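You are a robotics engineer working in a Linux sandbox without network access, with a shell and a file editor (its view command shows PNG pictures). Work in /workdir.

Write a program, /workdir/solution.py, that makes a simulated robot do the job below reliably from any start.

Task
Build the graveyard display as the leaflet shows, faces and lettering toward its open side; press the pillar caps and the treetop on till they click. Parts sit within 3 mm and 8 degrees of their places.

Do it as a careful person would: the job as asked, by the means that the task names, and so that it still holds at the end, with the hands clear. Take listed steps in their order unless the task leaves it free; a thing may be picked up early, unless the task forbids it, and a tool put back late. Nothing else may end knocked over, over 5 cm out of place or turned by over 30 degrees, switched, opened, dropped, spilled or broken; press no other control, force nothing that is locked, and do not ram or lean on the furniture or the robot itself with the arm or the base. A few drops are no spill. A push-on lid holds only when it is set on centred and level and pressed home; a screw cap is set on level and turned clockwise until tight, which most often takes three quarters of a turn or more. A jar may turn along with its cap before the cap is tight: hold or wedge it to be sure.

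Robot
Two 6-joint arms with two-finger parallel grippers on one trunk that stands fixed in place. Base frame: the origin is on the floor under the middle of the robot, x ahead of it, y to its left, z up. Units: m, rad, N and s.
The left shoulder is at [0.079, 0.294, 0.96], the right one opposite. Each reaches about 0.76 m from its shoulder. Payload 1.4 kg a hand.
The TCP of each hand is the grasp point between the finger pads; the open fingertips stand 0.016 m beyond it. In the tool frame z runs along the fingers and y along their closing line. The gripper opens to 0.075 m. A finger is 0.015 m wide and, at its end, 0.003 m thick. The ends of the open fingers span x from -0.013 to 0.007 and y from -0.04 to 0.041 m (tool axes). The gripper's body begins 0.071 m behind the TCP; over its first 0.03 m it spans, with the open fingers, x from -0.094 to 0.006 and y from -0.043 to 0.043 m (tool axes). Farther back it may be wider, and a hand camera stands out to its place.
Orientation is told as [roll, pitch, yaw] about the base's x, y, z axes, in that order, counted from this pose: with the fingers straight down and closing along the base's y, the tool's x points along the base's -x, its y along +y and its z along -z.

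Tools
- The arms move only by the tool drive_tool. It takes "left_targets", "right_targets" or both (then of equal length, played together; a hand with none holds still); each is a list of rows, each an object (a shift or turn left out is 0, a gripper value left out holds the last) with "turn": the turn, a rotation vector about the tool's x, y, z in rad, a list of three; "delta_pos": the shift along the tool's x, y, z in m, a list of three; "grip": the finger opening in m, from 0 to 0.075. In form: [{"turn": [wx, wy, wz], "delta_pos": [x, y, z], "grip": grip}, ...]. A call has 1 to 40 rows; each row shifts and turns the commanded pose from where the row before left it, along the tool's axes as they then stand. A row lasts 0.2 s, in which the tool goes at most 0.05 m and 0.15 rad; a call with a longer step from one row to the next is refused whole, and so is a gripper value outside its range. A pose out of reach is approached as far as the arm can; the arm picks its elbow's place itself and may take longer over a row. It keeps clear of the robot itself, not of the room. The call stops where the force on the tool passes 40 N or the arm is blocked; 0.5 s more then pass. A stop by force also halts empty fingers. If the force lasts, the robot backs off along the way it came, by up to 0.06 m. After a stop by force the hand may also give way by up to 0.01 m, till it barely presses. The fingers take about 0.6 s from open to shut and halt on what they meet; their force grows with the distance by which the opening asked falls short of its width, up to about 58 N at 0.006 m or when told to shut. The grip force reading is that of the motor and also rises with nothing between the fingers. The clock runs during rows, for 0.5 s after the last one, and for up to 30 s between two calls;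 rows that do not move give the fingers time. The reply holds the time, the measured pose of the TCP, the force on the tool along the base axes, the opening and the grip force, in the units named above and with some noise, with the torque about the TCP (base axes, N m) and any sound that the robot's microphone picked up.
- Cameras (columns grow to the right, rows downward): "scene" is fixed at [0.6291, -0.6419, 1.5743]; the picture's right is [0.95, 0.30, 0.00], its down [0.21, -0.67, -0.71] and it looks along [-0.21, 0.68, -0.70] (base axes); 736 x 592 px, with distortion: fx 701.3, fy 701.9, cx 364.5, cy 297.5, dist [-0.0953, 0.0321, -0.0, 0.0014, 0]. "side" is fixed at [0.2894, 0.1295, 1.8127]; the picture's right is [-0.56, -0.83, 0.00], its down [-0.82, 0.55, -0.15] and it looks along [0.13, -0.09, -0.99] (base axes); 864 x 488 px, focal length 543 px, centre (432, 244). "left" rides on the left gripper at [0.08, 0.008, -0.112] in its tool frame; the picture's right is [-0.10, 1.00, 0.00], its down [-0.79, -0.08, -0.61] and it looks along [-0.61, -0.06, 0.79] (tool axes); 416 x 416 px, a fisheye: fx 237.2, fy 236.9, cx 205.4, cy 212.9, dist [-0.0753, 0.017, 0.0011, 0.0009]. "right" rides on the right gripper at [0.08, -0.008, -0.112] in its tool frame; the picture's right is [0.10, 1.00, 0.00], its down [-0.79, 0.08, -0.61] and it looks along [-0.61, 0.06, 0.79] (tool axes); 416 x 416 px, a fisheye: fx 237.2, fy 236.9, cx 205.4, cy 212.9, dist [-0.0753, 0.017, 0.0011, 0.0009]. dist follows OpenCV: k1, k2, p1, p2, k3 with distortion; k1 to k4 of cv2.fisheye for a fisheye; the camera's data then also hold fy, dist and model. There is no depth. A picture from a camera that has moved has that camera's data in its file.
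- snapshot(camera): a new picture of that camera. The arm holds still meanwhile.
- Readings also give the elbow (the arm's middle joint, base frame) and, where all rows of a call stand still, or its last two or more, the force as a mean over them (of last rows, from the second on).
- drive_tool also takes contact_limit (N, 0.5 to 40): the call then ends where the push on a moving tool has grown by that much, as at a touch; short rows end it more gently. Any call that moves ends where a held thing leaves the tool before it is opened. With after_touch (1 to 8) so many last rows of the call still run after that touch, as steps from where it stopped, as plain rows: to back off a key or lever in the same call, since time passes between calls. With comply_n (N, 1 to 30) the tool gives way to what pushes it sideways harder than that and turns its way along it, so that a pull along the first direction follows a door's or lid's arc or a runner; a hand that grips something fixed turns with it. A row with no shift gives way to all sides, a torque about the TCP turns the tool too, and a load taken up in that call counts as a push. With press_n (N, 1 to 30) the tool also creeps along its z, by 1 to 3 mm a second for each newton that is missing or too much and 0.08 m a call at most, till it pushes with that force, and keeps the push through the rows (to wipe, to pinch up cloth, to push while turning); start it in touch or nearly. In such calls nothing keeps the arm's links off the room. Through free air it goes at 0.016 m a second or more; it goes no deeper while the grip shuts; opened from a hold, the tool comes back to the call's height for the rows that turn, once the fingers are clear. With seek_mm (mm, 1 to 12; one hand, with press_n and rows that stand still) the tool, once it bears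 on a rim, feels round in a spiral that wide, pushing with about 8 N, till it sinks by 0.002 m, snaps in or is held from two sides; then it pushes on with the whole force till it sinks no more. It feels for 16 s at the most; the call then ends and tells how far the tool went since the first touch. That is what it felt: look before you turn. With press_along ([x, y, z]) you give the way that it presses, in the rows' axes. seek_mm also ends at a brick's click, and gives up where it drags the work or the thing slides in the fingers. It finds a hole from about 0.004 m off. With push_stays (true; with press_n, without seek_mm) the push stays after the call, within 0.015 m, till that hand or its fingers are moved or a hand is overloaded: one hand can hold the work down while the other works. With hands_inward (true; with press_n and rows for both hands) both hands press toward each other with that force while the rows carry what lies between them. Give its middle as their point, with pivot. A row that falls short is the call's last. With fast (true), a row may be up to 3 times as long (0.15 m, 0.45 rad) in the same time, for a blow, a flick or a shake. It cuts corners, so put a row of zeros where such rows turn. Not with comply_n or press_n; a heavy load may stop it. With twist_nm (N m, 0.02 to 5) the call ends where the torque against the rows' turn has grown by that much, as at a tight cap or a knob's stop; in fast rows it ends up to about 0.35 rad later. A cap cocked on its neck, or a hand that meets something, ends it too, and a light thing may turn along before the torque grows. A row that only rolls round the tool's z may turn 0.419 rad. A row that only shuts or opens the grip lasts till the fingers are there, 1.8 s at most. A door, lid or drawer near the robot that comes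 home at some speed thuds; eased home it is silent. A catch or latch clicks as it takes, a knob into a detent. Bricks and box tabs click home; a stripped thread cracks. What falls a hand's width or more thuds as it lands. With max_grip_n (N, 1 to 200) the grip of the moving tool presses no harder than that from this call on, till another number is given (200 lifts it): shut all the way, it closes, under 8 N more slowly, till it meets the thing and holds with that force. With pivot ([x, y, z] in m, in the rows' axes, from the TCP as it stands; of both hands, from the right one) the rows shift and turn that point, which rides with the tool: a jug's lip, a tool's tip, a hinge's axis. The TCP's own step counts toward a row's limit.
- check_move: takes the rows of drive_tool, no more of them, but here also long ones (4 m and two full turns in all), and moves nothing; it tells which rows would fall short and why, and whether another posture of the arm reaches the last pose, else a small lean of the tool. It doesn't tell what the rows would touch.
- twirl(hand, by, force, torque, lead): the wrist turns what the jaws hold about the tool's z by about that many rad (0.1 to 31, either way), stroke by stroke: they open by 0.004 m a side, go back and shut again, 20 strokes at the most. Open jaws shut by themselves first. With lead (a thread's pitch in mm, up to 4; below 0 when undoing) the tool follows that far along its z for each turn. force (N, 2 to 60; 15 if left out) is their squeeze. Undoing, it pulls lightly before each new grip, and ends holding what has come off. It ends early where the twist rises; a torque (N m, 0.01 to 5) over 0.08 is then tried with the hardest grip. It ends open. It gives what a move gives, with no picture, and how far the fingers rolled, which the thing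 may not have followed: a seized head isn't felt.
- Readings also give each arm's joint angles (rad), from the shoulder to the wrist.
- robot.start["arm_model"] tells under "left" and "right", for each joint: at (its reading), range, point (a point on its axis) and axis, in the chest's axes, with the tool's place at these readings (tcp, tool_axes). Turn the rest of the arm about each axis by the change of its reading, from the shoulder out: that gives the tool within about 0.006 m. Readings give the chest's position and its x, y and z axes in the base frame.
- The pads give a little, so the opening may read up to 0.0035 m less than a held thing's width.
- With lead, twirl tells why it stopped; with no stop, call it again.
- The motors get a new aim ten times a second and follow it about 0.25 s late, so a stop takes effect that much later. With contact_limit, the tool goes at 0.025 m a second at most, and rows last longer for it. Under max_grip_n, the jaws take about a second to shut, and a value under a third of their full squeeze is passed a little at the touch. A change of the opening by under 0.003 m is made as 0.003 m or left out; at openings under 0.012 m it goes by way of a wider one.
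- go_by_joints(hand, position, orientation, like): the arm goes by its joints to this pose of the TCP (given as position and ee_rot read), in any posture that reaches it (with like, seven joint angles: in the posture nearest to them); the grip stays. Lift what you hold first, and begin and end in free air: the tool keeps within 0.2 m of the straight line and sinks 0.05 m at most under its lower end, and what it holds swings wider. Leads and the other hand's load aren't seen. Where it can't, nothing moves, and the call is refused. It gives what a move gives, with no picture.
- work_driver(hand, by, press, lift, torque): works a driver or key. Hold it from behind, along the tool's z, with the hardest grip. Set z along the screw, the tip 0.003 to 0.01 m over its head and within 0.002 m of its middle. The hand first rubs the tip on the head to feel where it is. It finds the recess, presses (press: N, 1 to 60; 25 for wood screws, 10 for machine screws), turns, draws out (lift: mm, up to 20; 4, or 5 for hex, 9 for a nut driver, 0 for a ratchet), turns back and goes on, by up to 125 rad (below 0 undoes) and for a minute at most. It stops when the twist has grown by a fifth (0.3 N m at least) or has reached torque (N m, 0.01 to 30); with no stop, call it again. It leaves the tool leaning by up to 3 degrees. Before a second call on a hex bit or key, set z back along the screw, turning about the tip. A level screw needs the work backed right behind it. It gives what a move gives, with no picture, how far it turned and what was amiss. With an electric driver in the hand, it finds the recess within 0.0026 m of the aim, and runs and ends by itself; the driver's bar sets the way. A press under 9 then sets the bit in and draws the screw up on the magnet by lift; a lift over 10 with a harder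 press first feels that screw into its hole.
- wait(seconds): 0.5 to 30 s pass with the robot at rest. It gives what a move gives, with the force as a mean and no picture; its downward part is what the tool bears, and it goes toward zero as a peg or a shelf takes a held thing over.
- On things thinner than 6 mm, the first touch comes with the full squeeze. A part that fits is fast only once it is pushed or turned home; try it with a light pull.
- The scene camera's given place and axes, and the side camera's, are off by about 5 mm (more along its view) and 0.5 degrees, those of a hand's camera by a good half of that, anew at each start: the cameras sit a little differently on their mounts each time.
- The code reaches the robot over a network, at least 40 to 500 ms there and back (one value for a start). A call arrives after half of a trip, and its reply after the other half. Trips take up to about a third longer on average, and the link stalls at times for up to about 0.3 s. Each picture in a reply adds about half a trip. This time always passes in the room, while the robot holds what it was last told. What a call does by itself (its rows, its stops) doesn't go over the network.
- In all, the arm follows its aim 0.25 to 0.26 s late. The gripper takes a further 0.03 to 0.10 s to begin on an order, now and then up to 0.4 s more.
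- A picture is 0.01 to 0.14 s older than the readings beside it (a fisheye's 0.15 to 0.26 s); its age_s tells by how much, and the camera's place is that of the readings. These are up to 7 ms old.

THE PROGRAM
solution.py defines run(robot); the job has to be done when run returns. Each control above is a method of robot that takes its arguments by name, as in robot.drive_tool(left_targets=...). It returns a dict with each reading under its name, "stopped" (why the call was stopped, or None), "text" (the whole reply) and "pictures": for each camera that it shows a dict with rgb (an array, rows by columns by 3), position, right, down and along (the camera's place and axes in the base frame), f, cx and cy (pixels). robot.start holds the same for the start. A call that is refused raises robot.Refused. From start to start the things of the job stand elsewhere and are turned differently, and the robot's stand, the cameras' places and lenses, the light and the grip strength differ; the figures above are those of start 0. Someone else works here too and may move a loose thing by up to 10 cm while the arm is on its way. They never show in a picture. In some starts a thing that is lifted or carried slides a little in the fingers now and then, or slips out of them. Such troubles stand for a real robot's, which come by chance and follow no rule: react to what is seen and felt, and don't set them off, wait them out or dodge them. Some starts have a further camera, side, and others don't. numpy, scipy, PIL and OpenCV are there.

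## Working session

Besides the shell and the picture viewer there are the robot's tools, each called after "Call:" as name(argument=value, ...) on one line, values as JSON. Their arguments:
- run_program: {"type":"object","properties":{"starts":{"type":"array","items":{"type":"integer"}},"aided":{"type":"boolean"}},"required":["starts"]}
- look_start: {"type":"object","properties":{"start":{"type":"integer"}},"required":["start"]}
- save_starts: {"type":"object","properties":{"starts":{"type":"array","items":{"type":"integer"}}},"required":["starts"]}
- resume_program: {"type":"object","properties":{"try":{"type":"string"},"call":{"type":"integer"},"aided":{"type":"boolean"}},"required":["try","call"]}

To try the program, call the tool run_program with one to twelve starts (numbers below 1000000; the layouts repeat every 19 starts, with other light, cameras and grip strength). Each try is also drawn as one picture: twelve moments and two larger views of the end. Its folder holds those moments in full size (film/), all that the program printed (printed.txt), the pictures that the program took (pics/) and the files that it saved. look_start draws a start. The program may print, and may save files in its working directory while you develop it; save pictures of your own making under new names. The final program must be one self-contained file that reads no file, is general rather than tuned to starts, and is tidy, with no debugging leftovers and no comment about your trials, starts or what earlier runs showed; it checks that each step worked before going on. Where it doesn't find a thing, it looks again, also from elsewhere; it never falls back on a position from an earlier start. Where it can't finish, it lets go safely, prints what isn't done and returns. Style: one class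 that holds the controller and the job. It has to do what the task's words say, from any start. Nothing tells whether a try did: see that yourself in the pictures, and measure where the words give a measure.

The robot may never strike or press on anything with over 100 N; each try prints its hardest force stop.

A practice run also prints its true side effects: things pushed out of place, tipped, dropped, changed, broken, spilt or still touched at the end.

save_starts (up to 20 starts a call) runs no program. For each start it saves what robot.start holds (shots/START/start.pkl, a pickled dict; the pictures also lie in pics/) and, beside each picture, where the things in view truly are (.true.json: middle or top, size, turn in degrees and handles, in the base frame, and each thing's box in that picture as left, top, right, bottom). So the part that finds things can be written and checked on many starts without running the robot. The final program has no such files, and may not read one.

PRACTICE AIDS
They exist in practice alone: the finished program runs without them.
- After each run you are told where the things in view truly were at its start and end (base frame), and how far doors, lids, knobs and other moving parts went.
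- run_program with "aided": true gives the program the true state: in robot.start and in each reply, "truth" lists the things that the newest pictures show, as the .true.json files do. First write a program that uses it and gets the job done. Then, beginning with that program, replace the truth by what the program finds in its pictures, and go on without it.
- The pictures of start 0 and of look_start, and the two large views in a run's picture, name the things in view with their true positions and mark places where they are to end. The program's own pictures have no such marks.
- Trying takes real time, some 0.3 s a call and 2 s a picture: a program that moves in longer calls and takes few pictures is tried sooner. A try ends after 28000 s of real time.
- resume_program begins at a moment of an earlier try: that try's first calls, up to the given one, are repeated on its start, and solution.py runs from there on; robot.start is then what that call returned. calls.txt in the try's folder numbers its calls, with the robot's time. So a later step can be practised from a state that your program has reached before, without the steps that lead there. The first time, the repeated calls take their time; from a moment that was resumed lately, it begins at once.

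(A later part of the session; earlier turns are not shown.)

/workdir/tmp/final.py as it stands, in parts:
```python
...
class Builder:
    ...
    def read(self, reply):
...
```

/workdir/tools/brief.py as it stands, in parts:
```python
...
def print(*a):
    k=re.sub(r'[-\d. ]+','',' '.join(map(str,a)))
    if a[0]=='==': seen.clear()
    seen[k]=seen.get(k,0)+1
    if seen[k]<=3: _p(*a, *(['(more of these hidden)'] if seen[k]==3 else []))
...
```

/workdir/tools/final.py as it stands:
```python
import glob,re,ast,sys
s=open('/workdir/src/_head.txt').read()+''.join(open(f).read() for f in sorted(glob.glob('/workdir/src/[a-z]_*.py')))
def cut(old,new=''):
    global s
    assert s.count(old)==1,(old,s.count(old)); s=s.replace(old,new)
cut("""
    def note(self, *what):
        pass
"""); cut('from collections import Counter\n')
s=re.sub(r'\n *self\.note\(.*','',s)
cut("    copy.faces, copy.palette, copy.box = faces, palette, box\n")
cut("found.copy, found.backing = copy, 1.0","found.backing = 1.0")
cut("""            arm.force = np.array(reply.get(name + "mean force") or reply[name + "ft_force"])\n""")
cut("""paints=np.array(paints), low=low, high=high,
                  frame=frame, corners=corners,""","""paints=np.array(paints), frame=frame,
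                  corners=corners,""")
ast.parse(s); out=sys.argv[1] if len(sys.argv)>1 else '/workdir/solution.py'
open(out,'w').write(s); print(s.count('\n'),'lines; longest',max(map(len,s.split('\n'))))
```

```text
Setback: 'types.SimpleNamespace' object has no attribute 'force'.
Setback: 'types.SimpleNamespace' object has no attribute 'force'.
Setback: 'types.SimpleNamespace' object has no attribute 'force'.
Setback: 'types.SimpleNamespace' object has no attribute 'force'.
Setback: 'types.SimpleNamespace' object has no attribute 'force'.
Setback: 'types.SimpleNamespace' object has no attribute 'force'.
Setback: 'types.SimpleNamespace' object has no attribute 'force'.
Setback: 'types.SimpleNamespace' object has no attribute 'force'.
Setback: 'types.SimpleNamespace' object has no attribute 'force'.
Setback: 'types.SimpleNamespace' object has no attribute 'force'.
Setback: 'types.SimpleNamespace' object has no attribute 'force'.
Setback: 'types.SimpleNamespace' object has no attribute 'force'.
Setback: 'types.SimpleNamespace' object has no attribute 'force'.
Setback: 'types.SimpleNamespace' object has no attribute 'force'.
Setback: 'types.SimpleNamespace' object has no attribute 'force'.
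Setback: 'types.SimpleNamespace' object has no attribute 'force'.
Setback: 'types.SimpleNamespace' object has no attribute 'force'.
Setback: 'types.SimpleNamespace' object has no attribute 'force'.
Setback: 'types.SimpleNamespace' object has no attribute 'force'.
Not done: back left cap, back right cap, front left cap, front right cap, treetop.

start 387: the program ran to its end; ended at 2926 s after 1372 calls; force stops 0; side effects: none; picture: runs/096_start387/film.png
truly, at the start (base frame, m): display plinth middle [0.609, 0.001, 0.753], turned -40.0 degrees; stone pillar middle [0.35, 0.056, 0.772], turned 129.0 degrees; stone pillar middle [0.537, 0.31, 0.772], turned -75.0 degrees; stone pillar middle [0.496, -0.08, 0.772], turned -39.0 degrees; stone pillar middle [0.377, 0.105, 0.772], turned 14.0 degrees; fence panel middle [0.516, 0.17, 0.766], turned -45.0 degrees; fence panel middle [0.489, 0.143, 0.766], turned -45.0 degrees; fence panel middle [0.462, 0.116, 0.766], turned -45.0 degrees; headstone middle [0.564, 0.166, 0.767], turned 111.0 degrees; stone cross middle [0.771, -0.135, 0.773], turned -45.0 degrees; tree trunk middle [0.81, -0.173, 0.78], turned -45.0 degrees; moss mound middle [0.427, -0.088, 0.753], turned -79.0 degrees; orange model pumpkin middle [0.559, -0.238, 0.755], turned 52.0 degrees; yellow model pumpkin middle [0.621, -0.224, 0.752], turned 99.0 degrees; model ghost middle [0.448, 0.022, 0.76], turned 160.0 degrees; tiny doll middle [0.581, -0.19, 0.762], turned 87.0 degrees
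truly, at the end (base frame, m): display plinth middle [0.492, -0.093, 0.753], turned -40.0 degrees; stone pillar middle [0.588, -0.084, 0.776], turned 50.0 degrees; stone pillar middle [0.501, -0.188, 0.776], turned -130.0 degrees; stone pillar middle [0.483, 0.003, 0.776], turned 50.0 degrees; stone pillar middle [0.396, -0.102, 0.776], turned 50.0 degrees; fence panel middle [0.545, -0.136, 0.778], turned -130.0 degrees; fence panel middle [0.439, -0.05, 0.778], turned -130.0 degrees; fence panel middle [0.536, -0.041, 0.778], turned -40.0 degrees; headstone middle [0.52, -0.066, 0.771], turned -39.0 degrees; stone cross middle [0.549, -0.09, 0.773], turned -39.0 degrees; tree trunk middle [0.488, -0.042, 0.779], turned 10.0 degrees; moss mound middle [0.498, -0.092, 0.757], turned 140.0 degrees; orange model pumpkin middle [0.52, -0.123, 0.771], turned -98.0 degrees; yellow model pumpkin middle [0.438, -0.101, 0.768], turned 136.0 degrees; model ghost middle [0.462, -0.07, 0.776], turned -37.0 degrees; tiny doll middle [0.465, -0.133, 0.778], turned -38.0 degrees
Setback: the cross does not go in.
Setback: 'types.SimpleNamespace' object has no attribute 'force'.
Setback: 'types.SimpleNamespace' object has no attribute 'force'.
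Setback: 'types.SimpleNamespace' object has no attribute 'force'.
Setback: 'types.SimpleNamespace' object has no attribute 'force'.
Setback: 'types.SimpleNamespace' object has no attribute 'force'.
Setback: 'types.SimpleNamespace' object has no attribute 'force'.
Setback: 'types.SimpleNamespace' object has no attribute 'force'.
Setback: 'types.SimpleNamespace' object has no attribute 'force'.
Setback: 'types.SimpleNamespace' object has no attribute 'force'.
Setback: 'types.SimpleNamespace' object has no attribute 'force'.
Setback: 'types.SimpleNamespace' object has no attribute 'force'.
Setback: 'types.SimpleNamespace' object has no attribute 'force'.
Setback: 'types.SimpleNamespace' object has no attribute 'force'.
Setback: 'types.SimpleNamespace' object has no attribute 'force'.
Setback: 'types.SimpleNamespace' object has no attribute 'force'.
Setback: 'types.SimpleNamespace' object has no attribute 'force'.
Setback: 'types.SimpleNamespace' object has no attribute 'force'.
Setback: 'types.SimpleNamespace' object has no attribute 'force'.
Setback: 'types.SimpleNamespace' object has no attribute 'force'.
Setback: 'types.SimpleNamespace' object has no attribute 'force'.
Setback: 'types.SimpleNamespace' object has no attribute 'force'.
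Setback: 'types.SimpleNamespace' object has no attribute 'force'.
Setback: 'types.SimpleNamespace' object has no attribute 'force'.
Setback: 'types.SimpleNamespace' object has no attribute 'force'.
Setback: 'types.SimpleNamespace' object has no attribute 'force'.
Setback: 'types.SimpleNamespace' object has no attribute 'force'.
Setback: 'types.SimpleNamespace' object has no attribute 'force'.
Setback: 'types.SimpleNamespace' object has no attribute 'force'.
Setback: 'types.SimpleNamespace' object has no attribute 'force'.
Setback: 'types.SimpleNamespace' object has no attribute 'force'.
Not done: back left cap, back right cap, front left cap, front right cap, treetop.

start 388: the program ran to its end; ended at 2362 s after 1093 calls; force stops 0; side effects: none; picture: runs/096_start388/film.png
truly, at the start (base frame, m): display plinth middle [0.595, 0.121, 0.753], turned -93.0 degrees; stone pillar middle [0.419, 0.39, 0.772], turned 149.0 degrees; stone pillar middle [0.5, 0.363, 0.772], turned -5.0 degrees; stone pillar middle [0.464, 0.301, 0.772], turned -54.0 degrees; stone pillar middle [0.396, 0.236, 0.772], turned 110.0 degrees; fence panel middle [0.635, 0.305, 0.766], turned -90.0 degrees; fence panel middle [0.597, 0.305, 0.766], turned -90.0 degrees; fence panel middle [0.559, 0.305, 0.766], turned -90.0 degrees; headstone middle [0.454, -0.126, 0.767], turned -126.0 degrees; stone cross middle [0.6, -0.091, 0.773], turned -90.0 degrees; tree trunk middle [0.6, -0.145, 0.78], turned -90.0 degrees; moss mound middle [0.431, -0.07, 0.753], turned 176.0 degrees; orange model pumpkin middle [0.39, -0.019, 0.755], turned 92.0 degrees; yellow model pumpkin middle [0.468, 0.127, 0.752], turned -55.0 degrees; model ghost middle [0.543, 0.0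, 0.76], turned -116.0 degrees; tiny doll middle [0.494, -0.02, 0.762], turned -154.0 degrees
truly, at the end (base frame, m): display plinth middle [0.45, 0.127, 0.753], turned -90.0 degrees; stone pillar middle [0.518, 0.059, 0.776], turned 90.0 degrees; stone pillar middle [0.381, 0.059, 0.776], turned 0.0 degrees; stone pillar middle [0.381, 0.195, 0.776], turned -90.0 degrees; stone pillar middle [0.518, 0.195, 0.776], turned 90.0 degrees; fence panel middle [0.45, 0.059, 0.778], turned 180.0 degrees; fence panel middle [0.449, 0.195, 0.778], turned 180.0 degrees; fence panel middle [0.518, 0.126, 0.778], turned 90.0 degrees; headstone middle [0.488, 0.123, 0.771], turned -90.0 degrees; stone cross middle [0.488, 0.085, 0.773], turned -88.0 degrees; tree trunk middle [0.486, 0.163, 0.779], turned -46.0 degrees; moss mound middle [0.453, 0.123, 0.757], turned 89.0 degrees; orange model pumpkin middle [0.443, 0.085, 0.771], turned 101.0 degrees; yellow model pumpkin middle [0.408, 0.162, 0.768], turned -65.0 degrees; model ghost middle [0.448, 0.165, 0.776], turned -92.0 degrees; tiny doll middle [0.401, 0.121, 0.778], turned -89.0 degrees
Setback: the fingers did not get the orange pumpkin.
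Setback: 'types.SimpleNamespace' object has no attribute 'force'.
Setback: 'types.SimpleNamespace' object has no attribute 'force'.
Setback: 'types.SimpleNamespace' object has no attribute 'force'.
Setback: 'types.SimpleNamespace' object has no attribute 'force'.
Setback: 'types.SimpleNamespace' object has no attribute 'force'.
Setback: 'types.SimpleNamespace' object has no attribute 'force'.
Setback: 'types.SimpleNamespace' object has no attribute 'force'.
Setback: 'types.SimpleNamespace' object has no attribute 'force'.
Setback: 'types.SimpleNamespace' object has no attribute 'force'.
Setback: 'types.SimpleNamespace' object has no attribute 'force'.
Setback: 'types.SimpleNamespace' object has no attribute 'force'.
Setback: 'types.SimpleNamespace' object has no attribute 'force'.
Setback: 'types.SimpleNamespace' object has no attribute 'force'.
Setback: 'types.SimpleNamespace' object has no attribute 'force'.
Setback: 'types.SimpleNamespace' object has no attribute 'force'.
Setback: 'types.SimpleNamespace' object has no attribute 'force'.
Setback: 'types.SimpleNamespace' object has no attribute 'force'.
Setback: 'types.SimpleNamespace' object has no attribute 'force'.
Setback: 'types.SimpleNamespace' object has no attribute 'force'.
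Setback: 'types.SimpleNamespace' object has no attribute 'force'.
Setback: 'types.SimpleNamespace' object has no attribute 'force'.
Setback: 'types.SimpleNamespace' object has no attribute 'force'.
Setback: 'types.SimpleNamespace' object has no attribute 'force'.
Setback: 'types.SimpleNamespace' object has no attribute 'force'.
Setback: 'types.SimpleNamespace' object has no attribute 'force'.
Setback: 'types.SimpleNamespace' object has no attribute 'force'.
Setback: 'types.SimpleNamespace' object has no attribute 'force'.
Setback: 'types.SimpleNamespace' object has no attribute 'force'.
Setback: 'types.SimpleNamespace' object has no attribute 'force'.
Setback: 'types.SimpleNamespace' object has no attribute 'force'.
Not done: back left cap, back right cap, front left cap, front right cap, treetop.

start 389: the program ran to its end; ended at 2533 s after 1176 calls; force stops 0; side effects: none; picture: runs/096_start389/film.png
truly, at the start (base frame, m): display plinth middle [0.615, 0.004, 0.753], turned -85.0 degrees; stone pillar middle [0.442, 0.208, 0.772], turned 154.0 degrees; stone pillar middle [0.534, 0.183, 0.772], turned 24.0 degrees; stone pillar middle [0.804, 0.235, 0.772], turned 28.0 degrees; stone pillar middle [0.491, 0.225, 0.772], turned -103.0 degrees; fence panel middle [0.685, 0.205, 0.766], turned -90.0 degrees; fence panel middle [0.647, 0.205, 0.766], turned -90.0 degrees; fence panel middle [0.609, 0.205, 0.766], turned -90.0 degrees; headstone middle [0.492, 0.065, 0.767], turned -175.0 degrees; stone cross middle [0.65, -0.191, 0.773], turned -90.0 degrees; tree trunk middle [0.65, -0.245, 0.78], turned -90.0 degrees; moss mound middle [0.531, -0.196, 0.753], turned -41.0 degrees; orange model pumpkin middle [0.438, -0.261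, 0.755], turned -95.0 degrees; yellow model pumpkin middle [0.439, -0.032, 0.752], turned -13.0 degrees; model ghost middle [0.493, -0.012, 0.76], turned 170.0 degrees; tiny doll middle [0.569, -0.251, 0.762], turned -30.0 degrees
truly, at the end (base frame, m): display plinth middle [0.482, 0.01, 0.753], turned -84.0 degrees; stone pillar middle [0.543, 0.085, 0.776], turned -174.0 degrees; stone pillar middle [0.407, 0.07, 0.776], turned 6.0 degrees; stone pillar middle [0.422, -0.064, 0.776], turned -174.0 degrees; stone pillar middle [0.557, -0.05, 0.776], turned -84.0 degrees; fence panel middle [0.474, 0.078, 0.778], turned 6.0 degrees; fence panel middle [0.49, -0.057, 0.778], turned 6.0 degrees; fence panel middle [0.55, 0.017, 0.778], turned -84.0 degrees; headstone middle [0.52, 0.01, 0.771], turned -84.0 degrees; stone cross middle [0.525, -0.027, 0.773], turned -84.0 degrees; tree trunk middle [0.514, 0.05, 0.779], turned -54.0 degrees; moss mound middle [0.487, 0.007, 0.757], turned 96.0 degrees; orange model pumpkin middle [0.482, -0.031, 0.771], turned -46.0 degrees; yellow model pumpkin middle [0.437, 0.041, 0.768], turned 167.0 degrees; model ghost middle [0.476, 0.047, 0.776], turned -82.0 degrees; tiny doll middle [0.435, 0.0, 0.778], turned -86.0 degrees
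Setback: no clear route.
Setback: the fingers do not get to the fence.
Setback: 'types.SimpleNamespace' object has no attribute 'force'.
Setback: 'types.SimpleNamespace' object has no attribute 'force'.
Setback: 'types.SimpleNamespace' object has no attribute 'force'.
Setback: 'types.SimpleNamespace' object has no attribute 'force'.
Setback: 'types.SimpleNamespace' object has no attribute 'force'.
Setback: 'types.SimpleNamespace' object has no attribute 'force'.
Setback: 'types.SimpleNamespace' object has no attribute 'force'.
Setback: 'types.SimpleNamespace' object has no attribute 'force'.
Setback: 'types.SimpleNamespace' object has no attribute 'force'.
Setback: 'types.SimpleNamespace' object has no attribute 'force'.
Setback: 'types.SimpleNamespace' object has no attribute 'force'.
Setback: 'types.SimpleNamespace' object has no attribute 'force'.
Setback: 'types.SimpleNamespace' object has no attribute 'force'.
Setback: 'types.SimpleNamespace' object has no attribute 'force'.
Setback: 'types.SimpleNamespace' object has no attribute 'force'.
Setback: 'types.SimpleNamespace' object has no attribute 'force'.
Setback: 'types.SimpleNamespace' object has no attribute 'force'.
Setback: 'types.SimpleNamespace' object has no attribute 'force'.
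Setback: 'types.SimpleNamespace' object has no attribute 'force'.
Setback: 'types.SimpleNamespace' object has no attribute 'force'.
Setback: 'types.SimpleNamespace' object has no attribute 'force'.
Setback: 'types.SimpleNamespace' object has no attribute 'force'.
Setback: 'types.SimpleNamespace' object has no attribute 'force'.
Setback: 'types.SimpleNamespace' object has no attribute 'force'.
Setback: 'types.SimpleNamespace' object has no attribute 'force'.
Setback: 'types.SimpleNamespace' object has no attribute 'force'.
Setback: 'types.SimpleNamespace' object has no attribute 'force'.
Setback: 'types.SimpleNamespace' object has no attribute 'force'.
Setback: 'types.SimpleNamespace' object has no attribute 'force'.
Not done: back left cap, back right cap, front left cap, front right cap, treetop.

start 390: the program ran to its end; ended at 2371 s after 1152 calls; force stops 1, the hardest at 40 N; side effects: none; picture: runs/096_start390/film.png
truly, at the start (base frame, m): display plinth middle [0.645, 0.046, 0.753], turned -95.0 degrees; stone pillar middle [0.464, 0.19, 0.772], turned 2.0 degrees; stone pillar middle [0.523, 0.325, 0.772], turned 10.0 degrees; stone pillar middle [0.55, 0.267, 0.772], turned 120.0 degrees; stone pillar middle [0.525, 0.167, 0.772], turned -103.0 degrees; fence panel middle [0.685, 0.255, 0.766], turned -90.0 degrees; fence panel middle [0.647, 0.255, 0.766], turned -90.0 degrees; fence panel middle [0.609, 0.255, 0.766], turned -90.0 degrees; headstone middle [0.413, 0.189, 0.767], turned -87.0 degrees; stone cross middle [0.65, -0.141, 0.773], turned -90.0 degrees; tree trunk middle [0.65, -0.195, 0.78], turned -90.0 degrees; moss mound middle [0.472, 0.119, 0.753], turned 68.0 degrees; orange model pumpkin middle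 [0.528, -0.189, 0.755], turned -29.0 degrees; yellow model pumpkin middle [0.529, -0.086, 0.752], turned -163.0 degrees; model ghost middle [0.528, -0.136, 0.76], turned 107.0 degrees; tiny doll middle [0.71, -0.094, 0.762], turned -59.0 degrees
truly, at the end (base frame, m): display plinth middle [0.486, 0.049, 0.753], turned -93.0 degrees; stone pillar middle [0.557, 0.113, 0.776], turned -3.0 degrees; stone pillar middle [0.551, -0.022, 0.776], turned -3.0 degrees; stone pillar middle [0.414, -0.016, 0.776], turned 87.0 degrees; stone pillar middle [0.421, 0.12, 0.776], turned -93.0 degrees; fence panel middle [0.488, 0.117, 0.778], turned -3.0 degrees; fence panel middle [0.483, -0.019, 0.778], turned -2.0 degrees; fence panel middle [0.554, 0.046, 0.778], turned -93.0 degrees; headstone middle [0.524, 0.043, 0.771], turned -92.0 degrees; stone cross middle [0.522, 0.005, 0.773], turned -93.0 degrees; tree trunk middle [0.524, 0.083, 0.779], turned -62.0 degrees; moss mound middle [0.49, 0.045, 0.757], turned 87.0 degrees; orange model pumpkin middle [0.478, 0.007, 0.771], turned 18.0 degrees; yellow model pumpkin middle [0.446, 0.087, 0.768], turned -124.0 degrees; model ghost middle [0.486, 0.087, 0.776], turned -94.0 degrees; tiny doll middle [0.436, 0.045, 0.778], turned -93.0 degrees
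Setback: 'types.SimpleNamespace' object has no attribute 'force'.
Setback: 'types.SimpleNamespace' object has no attribute 'force'.
Setback: 'types.SimpleNamespace' object has no attribute 'force'.
Setback: 'types.SimpleNamespace' object has no attribute 'force'.
Setback: 'types.SimpleNamespace' object has no attribute 'force'.
Setback: 'types.SimpleNamespace' object has no attribute 'force'.
Setback: 'types.SimpleNamespace' object has no attribute 'force'.
Setback: 'types.SimpleNamespace' object has no attribute 'force'.
Setback: 'types.SimpleNamespace' object has no attribute 'force'.
Setback: 'types.SimpleNamespace' object has no attribute 'force'.
Setback: 'types.SimpleNamespace' object has no attribute 'force'.
Setback: 'types.SimpleNamespace' object has no attribute 'force'.
Setback: 'types.SimpleNamespace' object has no attribute 'force'.
Setback: 'types.SimpleNamespace' object has no attribute 'force'.
Setback: 'types.SimpleNamespace' object has no attribute 'force'.
Setback: 'types.SimpleNamespace' object has no attribute 'force'.
Setback: 'types.SimpleNamespace' object has no attribute 'force'.
Setback: 'types.SimpleNamespace' object has no attribute 'force'.
Setback: 'types.SimpleNamespace' object has no attribute 'force'.
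Setback: 'types.SimpleNamespace' object has no attribute 'force'.
Setback: 'types.SimpleNamespace' object has no attribute 'force'.
Setback: 'types.SimpleNamespace' object has no attribute 'force'.
Setback: 'types.SimpleNamespace' object has no attribute 'force'.
Setback: 'types.SimpleNamespace' object has no attribute 'force'.
Setback: 'types.SimpleNamespace' object has no attribute 'force'.
Setback: 'types.SimpleNamespace' object has no attribute 'force'.
Setback: 'types.SimpleNamespace' object has no attribute 'force'.
Setback: 'types.SimpleNamespace' object has no attribute 'force'.
Setback: 'types.SimpleNamespace' object has no attribute 'force'.
Setback: 'types.SimpleNamespace' object has no attribute 'force'.
Setback: 'types.SimpleNamespace' object has no attribute 'force'.
Not done: back left cap, back right cap, front left cap, front right cap, treetop.

start 391: the program ran to its end; ended at 2315 s after 1122 calls; force stops 0; side effects: none; picture: runs/096_start391/film.png
truly, at the start (base frame, m): display plinth middle [0.545, 0.077, 0.753], turned -97.0 degrees; stone pillar middle [0.444, 0.347, 0.772], turned 5.0 degrees; stone pillar middle [0.454, 0.225, 0.772], turned 66.0 degrees; stone pillar middle [0.375, 0.27, 0.772], turned 3.0 degrees; stone pillar middle [0.676, 0.336, 0.772], turned 88.0 degrees; fence panel middle [0.635, 0.255, 0.766], turned -90.0 degrees; fence panel middle [0.597, 0.255, 0.766], turned -90.0 degrees; fence panel middle [0.559, 0.255, 0.766], turned -90.0 degrees; headstone middle [0.483, -0.145, 0.767], turned -160.0 degrees; stone cross middle [0.6, -0.141, 0.773], turned -90.0 degrees; tree trunk middle [0.6, -0.195, 0.78], turned -90.0 degrees; moss mound middle [0.664, -0.06, 0.753], turned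 73.0 degrees; orange model pumpkin middle [0.398, 0.046, 0.755], turned 96.0 degrees; yellow model pumpkin middle [0.385, 0.112, 0.752], turned 1.0 degrees; model ghost middle [0.411, -0.134, 0.76], turned 99.0 degrees; tiny doll middle [0.668, -0.181, 0.762], turned 165.0 degrees
truly, at the end (base frame, m): display plinth middle [0.451, 0.041, 0.753], turned -94.0 degrees; stone pillar middle [0.525, 0.104, 0.776], turned -4.0 degrees; stone pillar middle [0.514, -0.032, 0.776], turned 85.0 degrees; stone pillar middle [0.388, 0.114, 0.776], turned -4.0 degrees; stone pillar middle [0.378, -0.021, 0.776], turned -5.0 degrees; fence panel middle [0.446, -0.027, 0.778], turned -5.0 degrees; fence panel middle [0.456, 0.109, 0.778], turned -4.0 degrees; fence panel middle [0.519, 0.035, 0.778], turned -94.0 degrees; headstone middle [0.489, 0.035, 0.771], turned -95.0 degrees; stone cross middle [0.486, -0.003, 0.773], turned -94.0 degrees; tree trunk middle [0.49, 0.075, 0.779], turned -65.0 degrees; moss mound middle [0.455, 0.037, 0.757], turned -94.0 degrees; orange model pumpkin middle [0.442, 0.001, 0.771], turned -97.0 degrees; yellow model pumpkin middle [0.412, 0.081, 0.768], turned -148.0 degrees; model ghost middle [0.453, 0.08, 0.776], turned -93.0 degrees; tiny doll middle [0.403, 0.039, 0.778], turned -95.0 degrees
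Setback: 'types.SimpleNamespace' object has no attribute 'force'.
Setback: 'types.SimpleNamespace' object has no attribute 'force'.
Setback: 'types.SimpleNamespace' object has no attribute 'force'.
Setback: 'types.SimpleNamespace' object has no attribute 'force'.
Setback: 'types.SimpleNamespace' object has no attribute 'force'.
Setback: 'types.SimpleNamespace' object has no attribute 'force'.
Setback: 'types.SimpleNamespace' object has no attribute 'force'.
Setback: 'types.SimpleNamespace' object has no attribute 'force'.
Setback: 'types.SimpleNamespace' object has no attribute 'force'.
Setback: 'types.SimpleNamespace' object has no attribute 'force'.
Setback: 'types.SimpleNamespace' object has no attribute 'force'.
Setback: 'types.SimpleNamespace' object has no attribute 'force'.
Setback: 'types.SimpleNamespace' object has no attribute 'force'.
Setback: 'types.SimpleNamespace' object has no attribute 'force'.
Setback: 'types.SimpleNamespace' object has no attribute 'force'.
Setback: 'types.SimpleNamespace' object has no attribute 'force'.
Setback: 'types.SimpleNamespace' object has no attribute 'force'.
Setback: 'types.SimpleNamespace' object has no attribute 'force'.
Setback: 'types.SimpleNamespace' object has no attribute 'force'.
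Setback: 'types.SimpleNamespace' object has no attribute 'force'.
Setback: 'types.SimpleNamespace' object has no attribute 'force'.
Setback: 'types.SimpleNamespace' object has no attribute 'force'.
Setback: 'types.SimpleNamespace' object has no attribute 'force'.
Setback: 'types.SimpleNamespace' object has no attribute 'force'.
Setback: 'types.SimpleNamespace' object has no attribute 'force'.
Setback: 'types.SimpleNamespace' object has no attribute 'force'.
Setback: 'types.SimpleNamespace' object has no attribute 'force'.
Setback: 'types.SimpleNamespace' object has no attribute 'force'.
Setback: 'types.SimpleNamespace' object has no attribute 'force'.
Setback: 'types.SimpleNamespace' object has no attribute 'force'.
Setback: 'types.SimpleNamespace' object has no attribute 'force'.
Not done: back left cap, back right cap, front left cap, front right cap, treetop.

start 392: the program ran to its end; ended at 2224 s after 1044 calls; force stops 0; side effects: none; picture: runs/096_start392/film.png
truly, at the start (base frame, m): display plinth middle [0.452, 0.124, 0.753], turned -89.0 degrees; stone pillar middle [0.404, 0.416, 0.772], turned 75.0 degrees; stone pillar middle [0.309, 0.263, 0.772], turned -4.0 degrees; stone pillar middle [0.606, 0.354, 0.772], turned -170.0 degrees; stone pillar middle [0.35, 0.243, 0.772], turned 163.0 degrees; fence panel middle [0.535, 0.305, 0.766], turned -90.0 degrees; fence panel middle [0.497, 0.305, 0.766], turned -90.0 degrees; fence panel middle [0.459, 0.305, 0.766], turned -90.0 degrees; headstone middle [0.521, -0.247, 0.767], turned 119.0 degrees; stone cross middle [0.5, -0.091, 0.773], turned -90.0 degrees; tree trunk middle [0.5, -0.145, 0.78], turned -90.0 degrees; moss mound middle [0.573, 0.123, 0.753],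 turned -12.0 degrees; orange model pumpkin middle [0.377, -0.045, 0.755], turned 12.0 degrees; yellow model pumpkin middle [0.571, 0.043, 0.752], turned -152.0 degrees; model ghost middle [0.304, -0.001, 0.76], turned -12.0 degrees; tiny doll middle [0.314, 0.182, 0.762], turned -76.0 degrees
truly, at the end (base frame, m): display plinth middle [0.452, 0.123, 0.753], turned -89.0 degrees; stone pillar middle [0.519, 0.192, 0.776], turned 91.0 degrees; stone pillar middle [0.521, 0.056, 0.776], turned 91.0 degrees; stone pillar middle [0.385, 0.054, 0.776], turned 91.0 degrees; stone pillar middle [0.383, 0.19, 0.776], turned 91.0 degrees; fence panel middle [0.453, 0.055, 0.778], turned -179.0 degrees; fence panel middle [0.45, 0.192, 0.778], turned 1.0 degrees; fence panel middle [0.52, 0.124, 0.778], turned 91.0 degrees; headstone middle [0.49, 0.12, 0.771], turned -89.0 degrees; stone cross middle [0.491, 0.082, 0.773], turned -89.0 degrees; tree trunk middle [0.488, 0.159, 0.779], turned -58.0 degrees; moss mound middle [0.456, 0.119, 0.757], turned -89.0 degrees; orange model pumpkin middle [0.447, 0.081, 0.771], turned -143.0 degrees; yellow model pumpkin middle [0.41, 0.158, 0.768], turned -128.0 degrees; model ghost middle [0.45, 0.161, 0.776], turned -91.0 degrees; tiny doll middle [0.404, 0.116, 0.778], turned -90.0 degrees
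Setback: 'types.SimpleNamespace' object has no attribute 'force'.
Setback: 'types.SimpleNamespace' object has no attribute 'force'.
Setback: 'types.SimpleNamespace' object has no attribute 'force'.
Setback: 'types.SimpleNamespace' object has no attribute 'force'.
Setback: 'types.SimpleNamespace' object has no attribute 'force'.
Setback: 'types.SimpleNamespace' object has no attribute 'force'.
Setback: 'types.SimpleNamespace' object has no attribute 'force'.
Setback: 'types.SimpleNamespace' object has no attribute 'force'.
Setback: 'types.SimpleNamespace' object has no attribute 'force'.
Setback: 'types.SimpleNamespace' object has no attribute 'force'.
Setback: there is no room for the hand.
Setback: 'types.SimpleNamespace' object has no attribute 'force'.
Setback: 'types.SimpleNamespace' object has no attribute 'force'.
Setback: 'types.SimpleNamespace' object has no attribute 'force'.
Setback: 'types.SimpleNamespace' object has no attribute 'force'.
Setback: 'types.SimpleNamespace' object has no attribute 'force'.
Setback: 'types.SimpleNamespace' object has no attribute 'force'.
Setback: 'types.SimpleNamespace' object has no attribute 'force'.
Setback: 'types.SimpleNamespace' object has no attribute 'force'.
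Setback: 'types.SimpleNamespace' object has no attribute 'force'.
Setback: 'types.SimpleNamespace' object has no attribute 'force'.
Setback: 'types.SimpleNamespace' object has no attribute 'force'.
Setback: 'types.SimpleNamespace' object has no attribute 'force'.
Setback: 'types.SimpleNamespace' object has no attribute 'force'.
Setback: 'types.SimpleNamespace' object has no attribute 'force'.
Setback: 'types.SimpleNamespace' object has no attribute 'force'.
Setback: 'types.SimpleNamespace' object has no attribute 'force'.
Setback: 'types.SimpleNamespace' object has no attribute 'force'.
Setback: 'types.SimpleNamespace' object has no attribute 'force'.
Setback: 'types.SimpleNamespace' object has no attribute 'force'.
Setback: 'types.SimpleNamespace' object has no attribute 'force'.
Not done: back left cap, back right cap, front left cap, front right cap, treetop.

start 393: the program ran to its end; ended at 2662 s after 1111 calls; force stops 0; side effects: none; picture: runs/096_start393/film.png
truly, at the start (base frame, m): display plinth middle [0.376, 0.064, 0.753], turned -86.0 degrees; stone pillar middle [0.293, 0.188, 0.772], turned -106.0 degrees; stone pillar middle [0.313, 0.292, 0.772], turned 161.0 degrees; stone pillar middle [0.544, 0.345, 0.772], turned -51.0 degrees; stone pillar middle [0.59, 0.304, 0.772], turned 29.0 degrees; fence panel middle [0.485, 0.255, 0.766], turned -90.0 degrees; fence panel middle [0.447, 0.255, 0.766], turned -90.0 degrees; fence panel middle [0.409, 0.255, 0.766], turned -90.0 degrees; headstone middle [0.375, -0.125, 0.767], turned 29.0 degrees; stone cross middle [0.45, -0.141, 0.773], turned -90.0 degrees; tree trunk middle [0.45, -0.195, 0.78], turned -90.0 degrees; moss mound middle [0.235, 0.027, 0.753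], turned -140.0 degrees; orange model pumpkin middle [0.294, -0.089, 0.755], turned -107.0 degrees; yellow model pumpkin middle [0.509, -0.147, 0.752], turned 106.0 degrees; model ghost middle [0.363, -0.236, 0.76], turned -176.0 degrees; tiny doll middle [0.354, -0.168, 0.762], turned -3.0 degrees
truly, at the end (base frame, m): display plinth middle [0.376, 0.064, 0.753], turned -86.0 degrees; stone pillar middle [0.449, 0.001, 0.776], turned 4.0 degrees; stone pillar middle [0.439, 0.136, 0.776], turned 95.0 degrees; stone pillar middle [0.303, 0.127, 0.776], turned -176.0 degrees; stone pillar middle [0.313, -0.009, 0.776], turned 4.0 degrees; fence panel middle [0.382, -0.004, 0.778], turned 4.0 degrees; fence panel middle [0.37, 0.131, 0.778], turned 4.0 degrees; fence panel middle [0.444, 0.068, 0.778], turned -86.0 degrees; headstone middle [0.414, 0.062, 0.771], turned -86.0 degrees; stone cross middle [0.417, 0.025, 0.773], turned -85.0 degrees; tree trunk middle [0.409, 0.102, 0.779], turned -56.0 degrees; moss mound middle [0.381, 0.06, 0.757], turned -86.0 degrees; orange model pumpkin middle [0.373, 0.023, 0.771], turned 102.0 degrees; yellow model pumpkin middle [0.332, 0.097, 0.768], turned -44.0 degrees; model ghost middle [0.371, 0.102, 0.776], turned -85.0 degrees; tiny doll middle [0.327, 0.054, 0.778], turned -84.0 degrees
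Setback: the fingers do not get to the headstone.
Setback: the headstone has slipped out of the fingers.
Setback: 'types.SimpleNamespace' object has no attribute 'force'.
Setback: 'types.SimpleNamespace' object has no attribute 'force'.
Setback: 'types.SimpleNamespace' object has no attribute 'force'.
Setback: 'types.SimpleNamespace' object has no attribute 'force'.
Setback: 'types.SimpleNamespace' object has no attribute 'force'.
Setback: 'types.SimpleNamespace' object has no attribute 'force'.
Setback: 'types.SimpleNamespace' object has no attribute 'force'.
Setback: 'types.SimpleNamespace' object has no attribute 'force'.
Setback: 'types.SimpleNamespace' object has no attribute 'force'.
Setback: 'types.SimpleNamespace' object has no attribute 'force'.
Setback: 'types.SimpleNamespace' object has no attribute 'force'.
Setback: 'types.SimpleNamespace' object has no attribute 'force'.
Setback: 'types.SimpleNamespace' object has no attribute 'force'.
Setback: 'types.SimpleNamespace' object has no attribute 'force'.
Setback: 'types.SimpleNamespace' object has no attribute 'force'.
Setback: 'types.SimpleNamespace' object has no attribute 'force'.
Setback: 'types.SimpleNamespace' object has no attribute 'force'.
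Setback: 'types.SimpleNamespace' object has no attribute 'force'.
Setback: 'types.SimpleNamespace' object has no attribute 'force'.
Setback: 'types.SimpleNamespace' object has no attribute 'force'.
Setback: 'types.SimpleNamespace' object has no attribute 'force'.
Setback: 'types.SimpleNamespace' object has no attribute 'force'.
Setback: 'types.SimpleNamespace' object has no attribute 'force'.
Setback: 'types.SimpleNamespace' object has no attribute 'force'.
Setback: 'types.SimpleNamespace' object has no attribute 'force'.
Setback: 'types.SimpleNamespace' object has no attribute 'force'.
Setback: 'types.SimpleNamespace' object has no attribute 'force'.
Setback: 'types.SimpleNamespace' object has no attribute 'force'.
Setback: 'types.SimpleNamespace' object has no attribute 'force'.
Not done: back left cap, back right cap, front left cap, front right cap, treetop.

start 394: the program ran to its end; ended at 2560 s after 1184 calls; force stops 0; side effects: none; picture: runs/096_start394/film.png
truly, at the start (base frame, m): display plinth middle [0.628, 0.05, 0.753], turned -85.0 degrees; stone pillar middle [0.47, 0.09, 0.772], turned -4.0 degrees; stone pillar middle [0.518, 0.202, 0.772], turned 145.0 degrees; stone pillar middle [0.473, 0.355, 0.772], turned -124.0 degrees; stone pillar middle [0.475, -0.022, 0.772], turned -178.0 degrees; fence panel middle [0.685, 0.255, 0.766], turned -90.0 degrees; fence panel middle [0.647, 0.255, 0.766], turned -90.0 degrees; fence panel middle [0.609, 0.255, 0.766], turned -90.0 degrees; headstone middle [0.491, -0.072, 0.767], turned -62.0 degrees; stone cross middle [0.65, -0.141, 0.773], turned -90.0 degrees; tree trunk middle [0.65, -0.195, 0.78], turned -90.0 degrees; moss mound middle [0.44, -0.18, 0.753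], turned -103.0 degrees; orange model pumpkin middle [0.589, -0.103, 0.755], turned 155.0 degrees; yellow model pumpkin middle [0.431, -0.014, 0.752], turned -44.0 degrees; model ghost middle [0.506, 0.252, 0.76], turned 99.0 degrees; tiny doll middle [0.445, -0.126, 0.762], turned -110.0 degrees
truly, at the end (base frame, m): display plinth middle [0.483, 0.086, 0.753], turned -86.0 degrees; stone pillar middle [0.546, 0.158, 0.776], turned 4.0 degrees; stone pillar middle [0.41, 0.148, 0.776], turned -176.0 degrees; stone pillar middle [0.556, 0.023, 0.776], turned -86.0 degrees; stone pillar middle [0.421, 0.013, 0.776], turned -176.0 degrees; fence panel middle [0.478, 0.153, 0.778], turned 4.0 degrees; fence panel middle [0.489, 0.018, 0.778], turned 4.0 degrees; fence panel middle [0.551, 0.09, 0.778], turned -86.0 degrees; headstone middle [0.521, 0.084, 0.771], turned -86.0 degrees; stone cross middle [0.524, 0.047, 0.773], turned -86.0 degrees; tree trunk middle [0.517, 0.125, 0.779], turned -57.0 degrees; moss mound middle [0.488, 0.083, 0.757], turned -85.0 degrees; orange model pumpkin middle [0.481, 0.045, 0.771], turned -179.0 degrees; yellow model pumpkin middle [0.439, 0.119, 0.768], turned 147.0 degrees; model ghost middle [0.478, 0.123, 0.776], turned -87.0 degrees; tiny doll middle [0.436, 0.077, 0.778], turned -85.0 degrees
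Setback: 'types.SimpleNamespace' object has no attribute 'force'.
Setback: 'types.SimpleNamespace' object has no attribute 'force'.
Setback: 'types.SimpleNamespace' object has no attribute 'force'.
Setback: 'types.SimpleNamespace' object has no attribute 'force'.
Setback: 'types.SimpleNamespace' object has no attribute 'force'.
Setback: 'types.SimpleNamespace' object has no attribute 'force'.
Setback: 'types.SimpleNamespace' object has no attribute 'force'.
Setback: 'types.SimpleNamespace' object has no attribute 'force'.
Setback: 'types.SimpleNamespace' object has no attribute 'force'.
Setback: 'types.SimpleNamespace' object has no attribute 'force'.
Setback: 'types.SimpleNamespace' object has no attribute 'force'.
Setback: 'types.SimpleNamespace' object has no attribute 'force'.
Setback: 'types.SimpleNamespace' object has no attribute 'force'.
Setback: 'types.SimpleNamespace' object has no attribute 'force'.
Setback: 'types.SimpleNamespace' object has no attribute 'force'.
Setback: 'types.SimpleNamespace' object has no attribute 'force'.
Setback: 'types.SimpleNamespace' object has no attribute 'force'.
Setback: 'types.SimpleNamespace' object has no attribute 'force'.
Setback: 'types.SimpleNamespace' object has no attribute 'force'.
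Setback: 'types.SimpleNamespace' object has no attribute 'force'.
Setback: 'types.SimpleNamespace' object has no attribute 'force'.
Setback: 'types.SimpleNamespace' object has no attribute 'force'.
Setback: 'types.SimpleNamespace' object has no attribute 'force'.
Setback: 'types.SimpleNamespace' object has no attribute 'force'.
Setback: 'types.SimpleNamespace' object has no attribute 'force'.
Setback: 'types.SimpleNamespace' object has no attribute 'force'.
Setback: 'types.SimpleNamespace' object has no attribute 'force'.
Setback: 'types.SimpleNamespace' object has no attribute 'force'.
Setback: 'types.SimpleNamespace' object has no attribute 'force'.
Setback: 'types.SimpleNamespace' object has no attribute 'force'.
Setback: 'types.SimpleNamespace' object has no attribute 'force'.
Not done: back left cap, back right cap, front left cap, front right cap, treetop.

start 395: the program ran to its end; ended at 2715 s after 1073 calls; force stops 0; side effects: none; picture: runs/096_start395/film.png
truly, at the start (base frame, m): display plinth middle [0.605, -0.022, 0.753], turned 82.0 degrees; stone pillar middle [0.531, 0.159, 0.772], turned 28.0 degrees; stone pillar middle [0.485, 0.028, 0.772], turned -173.0 degrees; stone pillar middle [0.484, 0.118, 0.772], turned -16.0 degrees; stone pillar middle [0.458, 0.188, 0.772], turned -152.0 degrees; fence panel middle [0.685, 0.155, 0.766], turned -90.0 degrees; fence panel middle [0.647, 0.155, 0.766], turned -90.0 degrees; fence panel middle [0.609, 0.155, 0.766], turned -90.0 degrees; headstone middle [0.443, -0.177, 0.767], turned 121.0 degrees; stone cross middle [0.65, -0.241, 0.773], turned -90.0 degrees; tree trunk middle [0.65, -0.295, 0.78], turned -90.0 degrees; moss mound middle [0.554, -0.244, 0.753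], turned 33.0 degrees; orange model pumpkin middle [0.461, -0.039, 0.755], turned -43.0 degrees; yellow model pumpkin middle [0.694, -0.209, 0.752], turned 82.0 degrees; model ghost middle [0.448, -0.104, 0.76], turned -173.0 degrees; tiny doll middle [0.46, -0.274, 0.762], turned -44.0 degrees
truly, at the end (base frame, m): display plinth middle [0.485, 0.007, 0.753], turned 82.0 degrees; stone pillar middle [0.563, 0.064, 0.776], turned -8.0 degrees; stone pillar middle [0.543, -0.07, 0.776], turned 172.0 degrees; stone pillar middle [0.428, 0.084, 0.776], turned -8.0 degrees; stone pillar middle [0.408, -0.051, 0.776], turned 172.0 degrees; fence panel middle [0.496, 0.073, 0.778], turned -9.0 degrees; fence panel middle [0.476, -0.061, 0.778], turned -8.0 degrees; fence panel middle [0.418, 0.017, 0.778], turned -98.0 degrees; headstone middle [0.449, 0.016, 0.771], turned 82.0 degrees; stone cross middle [0.453, 0.054, 0.773], turned -98.0 degrees; tree trunk middle [0.445, -0.023, 0.779], turned -23.0 degrees; moss mound middle [0.482, 0.011, 0.757], turned 82.0 degrees; orange model pumpkin middle [0.497, 0.047, 0.771], turned 43.0 degrees; yellow model pumpkin middle [0.521, -0.035, 0.768], turned 74.0 degrees; model ghost middle [0.482, -0.031, 0.776], turned 81.0 degrees; tiny doll middle [0.535, 0.006, 0.778], turned 82.0 degrees
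Setback: 'types.SimpleNamespace' object has no attribute 'force'.
Setback: 'types.SimpleNamespace' object has no attribute 'force'.
Setback: 'types.SimpleNamespace' object has no attribute 'force'.
Setback: 'types.SimpleNamespace' object has no attribute 'force'.
Setback: 'types.SimpleNamespace' object has no attribute 'force'.
Setback: 'types.SimpleNamespace' object has no attribute 'force'.
Setback: 'types.SimpleNamespace' object has no attribute 'force'.
Setback: 'types.SimpleNamespace' object has no attribute 'force'.
Setback: 'types.SimpleNamespace' object has no attribute 'force'.
Setback: 'types.SimpleNamespace' object has no attribute 'force'.
Setback: 'types.SimpleNamespace' object has no attribute 'force'.
Setback: 'types.SimpleNamespace' object has no attribute 'force'.
Setback: 'types.SimpleNamespace' object has no attribute 'force'.
Setback: 'types.SimpleNamespace' object has no attribute 'force'.
Setback: 'types.SimpleNamespace' object has no attribute 'force'.
Setback: 'types.SimpleNamespace' object has no attribute 'force'.
Setback: 'types.SimpleNamespace' object has no attribute 'force'.
Setback: 'types.SimpleNamespace' object has no attribute 'force'.
Setback: 'types.SimpleNamespace' object has no attribute 'force'.
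Setback: 'types.SimpleNamespace' object has no attribute 'force'.
Setback: 'types.SimpleNamespace' object has no attribute 'force'.
Setback: 'types.SimpleNamespace' object has no attribute 'force'.
Setback: 'types.SimpleNamespace' object has no attribute 'force'.
Setback: 'types.SimpleNamespace' object has no attribute 'force'.
Setback: 'types.SimpleNamespace' object has no attribute 'force'.
Setback: 'types.SimpleNamespace' object has no attribute 'force'.
Setback: 'types.SimpleNamespace' object has no attribute 'force'.
Setback: 'types.SimpleNamespace' object has no attribute 'force'.
Setback: 'types.SimpleNamespace' object has no attribute 'force'.
Setback: 'types.SimpleNamespace' object has no attribute 'force'.
Setback: 'types.SimpleNamespace' object has no attribute 'force'.
Not done: back left cap, back right cap, front left cap, front right cap, treetop.
```

```bash
cd /workdir && python - <<'E'
p='tools/final.py'; s=open(p).read()
old='''cut("""            arm.force = np.array(reply.get(name + "mean force") or reply[name + "ft_force"])\\n""")\n'''
assert old in s
open(p,'w').write(s.replace(old,''))
E
cat > tools/lint.py <<'E'
import ast,sys,builtins,numpy as np,cv2,scipy.spatial,scipy.spatial.transform as T
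src=open(sys.argv[1] if len(sys.argv)>1 else '/workdir/solution.py').read(); tree=ast.parse(src)
stored,loaded=set(),{}
for n in ast.walk(tree):
    if isinstance(n,ast.Attribute):
        (stored.add(n.attr) if isinstance(n.ctx,ast.Store) else loaded.setdefault(n.attr,n.lineno))
    if isinstance(n,ast.keyword) and n.arg: stored.add(n.arg)
    if isinstance(n,ast.FunctionDef): stored.add(n.name)
known=set()
for o in (np,np.ndarray,np.linalg,np.random,np.random.default_rng(),np.maximum,cv2,cv2.fisheye,list,dict,str,set,T.Rotation,scipy.spatial.cKDTree,scipy.spatial.ConvexHull): known|=set(dir(o))
print('attributes read, never set:',{a:l for a,l in loaded.items() if a not in stored and a not in known})
sets={n.attr for n in ast.walk(tree) if isinstance(n,ast.Attribute) and isinstance(n.ctx,ast.Store)}
print('attributes set, never read:',sorted(sets-set(loaded)))
defs={n.name for n in ast.walk(tree) if isinstance(n,ast.FunctionDef)}
names={n.id for n in ast.walk(tree) if isinstance(n,ast.Name) and isinstance(n.ctx,ast.Load)}
print('functions never used:',sorted(d for d in defs if d not in names and d not in loaded))
import symtable
g=set(dir(builtins))|{s.get_name() for s in symtable.symtable(src,'s','exec').get_symbols() if s.is_assigned() or s.is_imported() or s.is_namespace()}
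def walk(t):
    for s in t.get_symbols():
        if s.is_global() and s.is_referenced() and s.get_name() not in g: print('undefined',s.get_name(),'in',t.get_name())
        if t.get_type()=='function' and s.is_local() and s.is_assigned() and not s.is_referenced() and not s.is_parameter() and s.get_name()!='_' and not any(s.get_name() in [x.get_name() for x in c.get_symbols()] for c in t.get_children()): print('unused local',s.get_name(),'in',t.get_name())
    for c in t.get_children(): walk(c)
walk(symtable.symtable(src,'s','exec'))
print('globals never used:',sorted(x for x in g-set(dir(builtins))-names if x!='run'))
E
echo '--- the broken build:'; python tools/lint.py tmp/final_096.py; python tools/final.py; echo '--- new:'; python tools/lint.py; diff tmp/final_096.py solution.py; grep -n "\.force\b" solution.py; grep -n "\.faces\b\|\.palette\|\.box\b\|\.copy\b[^(]\|\.low\b\|\.high\b" solution.py
```

```text
--- the broken build:
attributes read, never set: {'equations': 133, 'stop': 561, 'start': 1294, 'drive_tool': 1432, 'simplices': 139, 'wait': 1439, 'force': 2847}
attributes set, never read: []
functions never used: ['__init__', 'run']
unused local angles in lathe
unused local grow in lathe
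unused local radii in treetop_shape
unused local up in make_palette
unused local total in support
unused local pick in genexpr
unused local leans in grasp_table
unused local attitude in grasp_table
unused local step in glide
unused local axes in land
unused local share in land
unused local heading in watch_plinth
unused local middle in find_bench
unused local spreads in site_guesses
unused local spot in attitudes
unused local covered in attitudes
unused local frames in arm_balls
unused local firmness in find_swing
unused local carriers in drag
globals never used: []
3210 lines; longest 144
--- new:
attributes read, never set: {'equations': 133, 'stop': 561, 'start': 1294, 'drive_tool': 1433, 'simplices': 139, 'wait': 1440}
attributes set, never read: []
functions never used: ['__init__', 'run']
unused local angles in lathe
unused local grow in lathe
unused local radii in treetop_shape
unused local up in make_palette
unused local total in support
unused local pick in genexpr
unused local leans in grasp_table
unused local attitude in grasp_table
unused local step in glide
unused local axes in land
unused local share in land
unused local heading in watch_plinth
unused local middle in find_bench
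unused local spreads in site_guesses
unused local spot in attitudes
unused local covered in attitudes
unused local frames in arm_balls
unused local firmness in find_swing
unused local carriers in drag
globals never used: []
1397a1398
>             arm.force = np.array(reply.get(name + "mean force") or reply[name + "ft_force"])
1398:            arm.force = np.array(reply.get(name + "mean force") or reply[name + "ft_force"])
2848:        if norm(arm.aim[:3, 3] - arm.position) > 0.025 + 0.01 * norm(arm.force):
```

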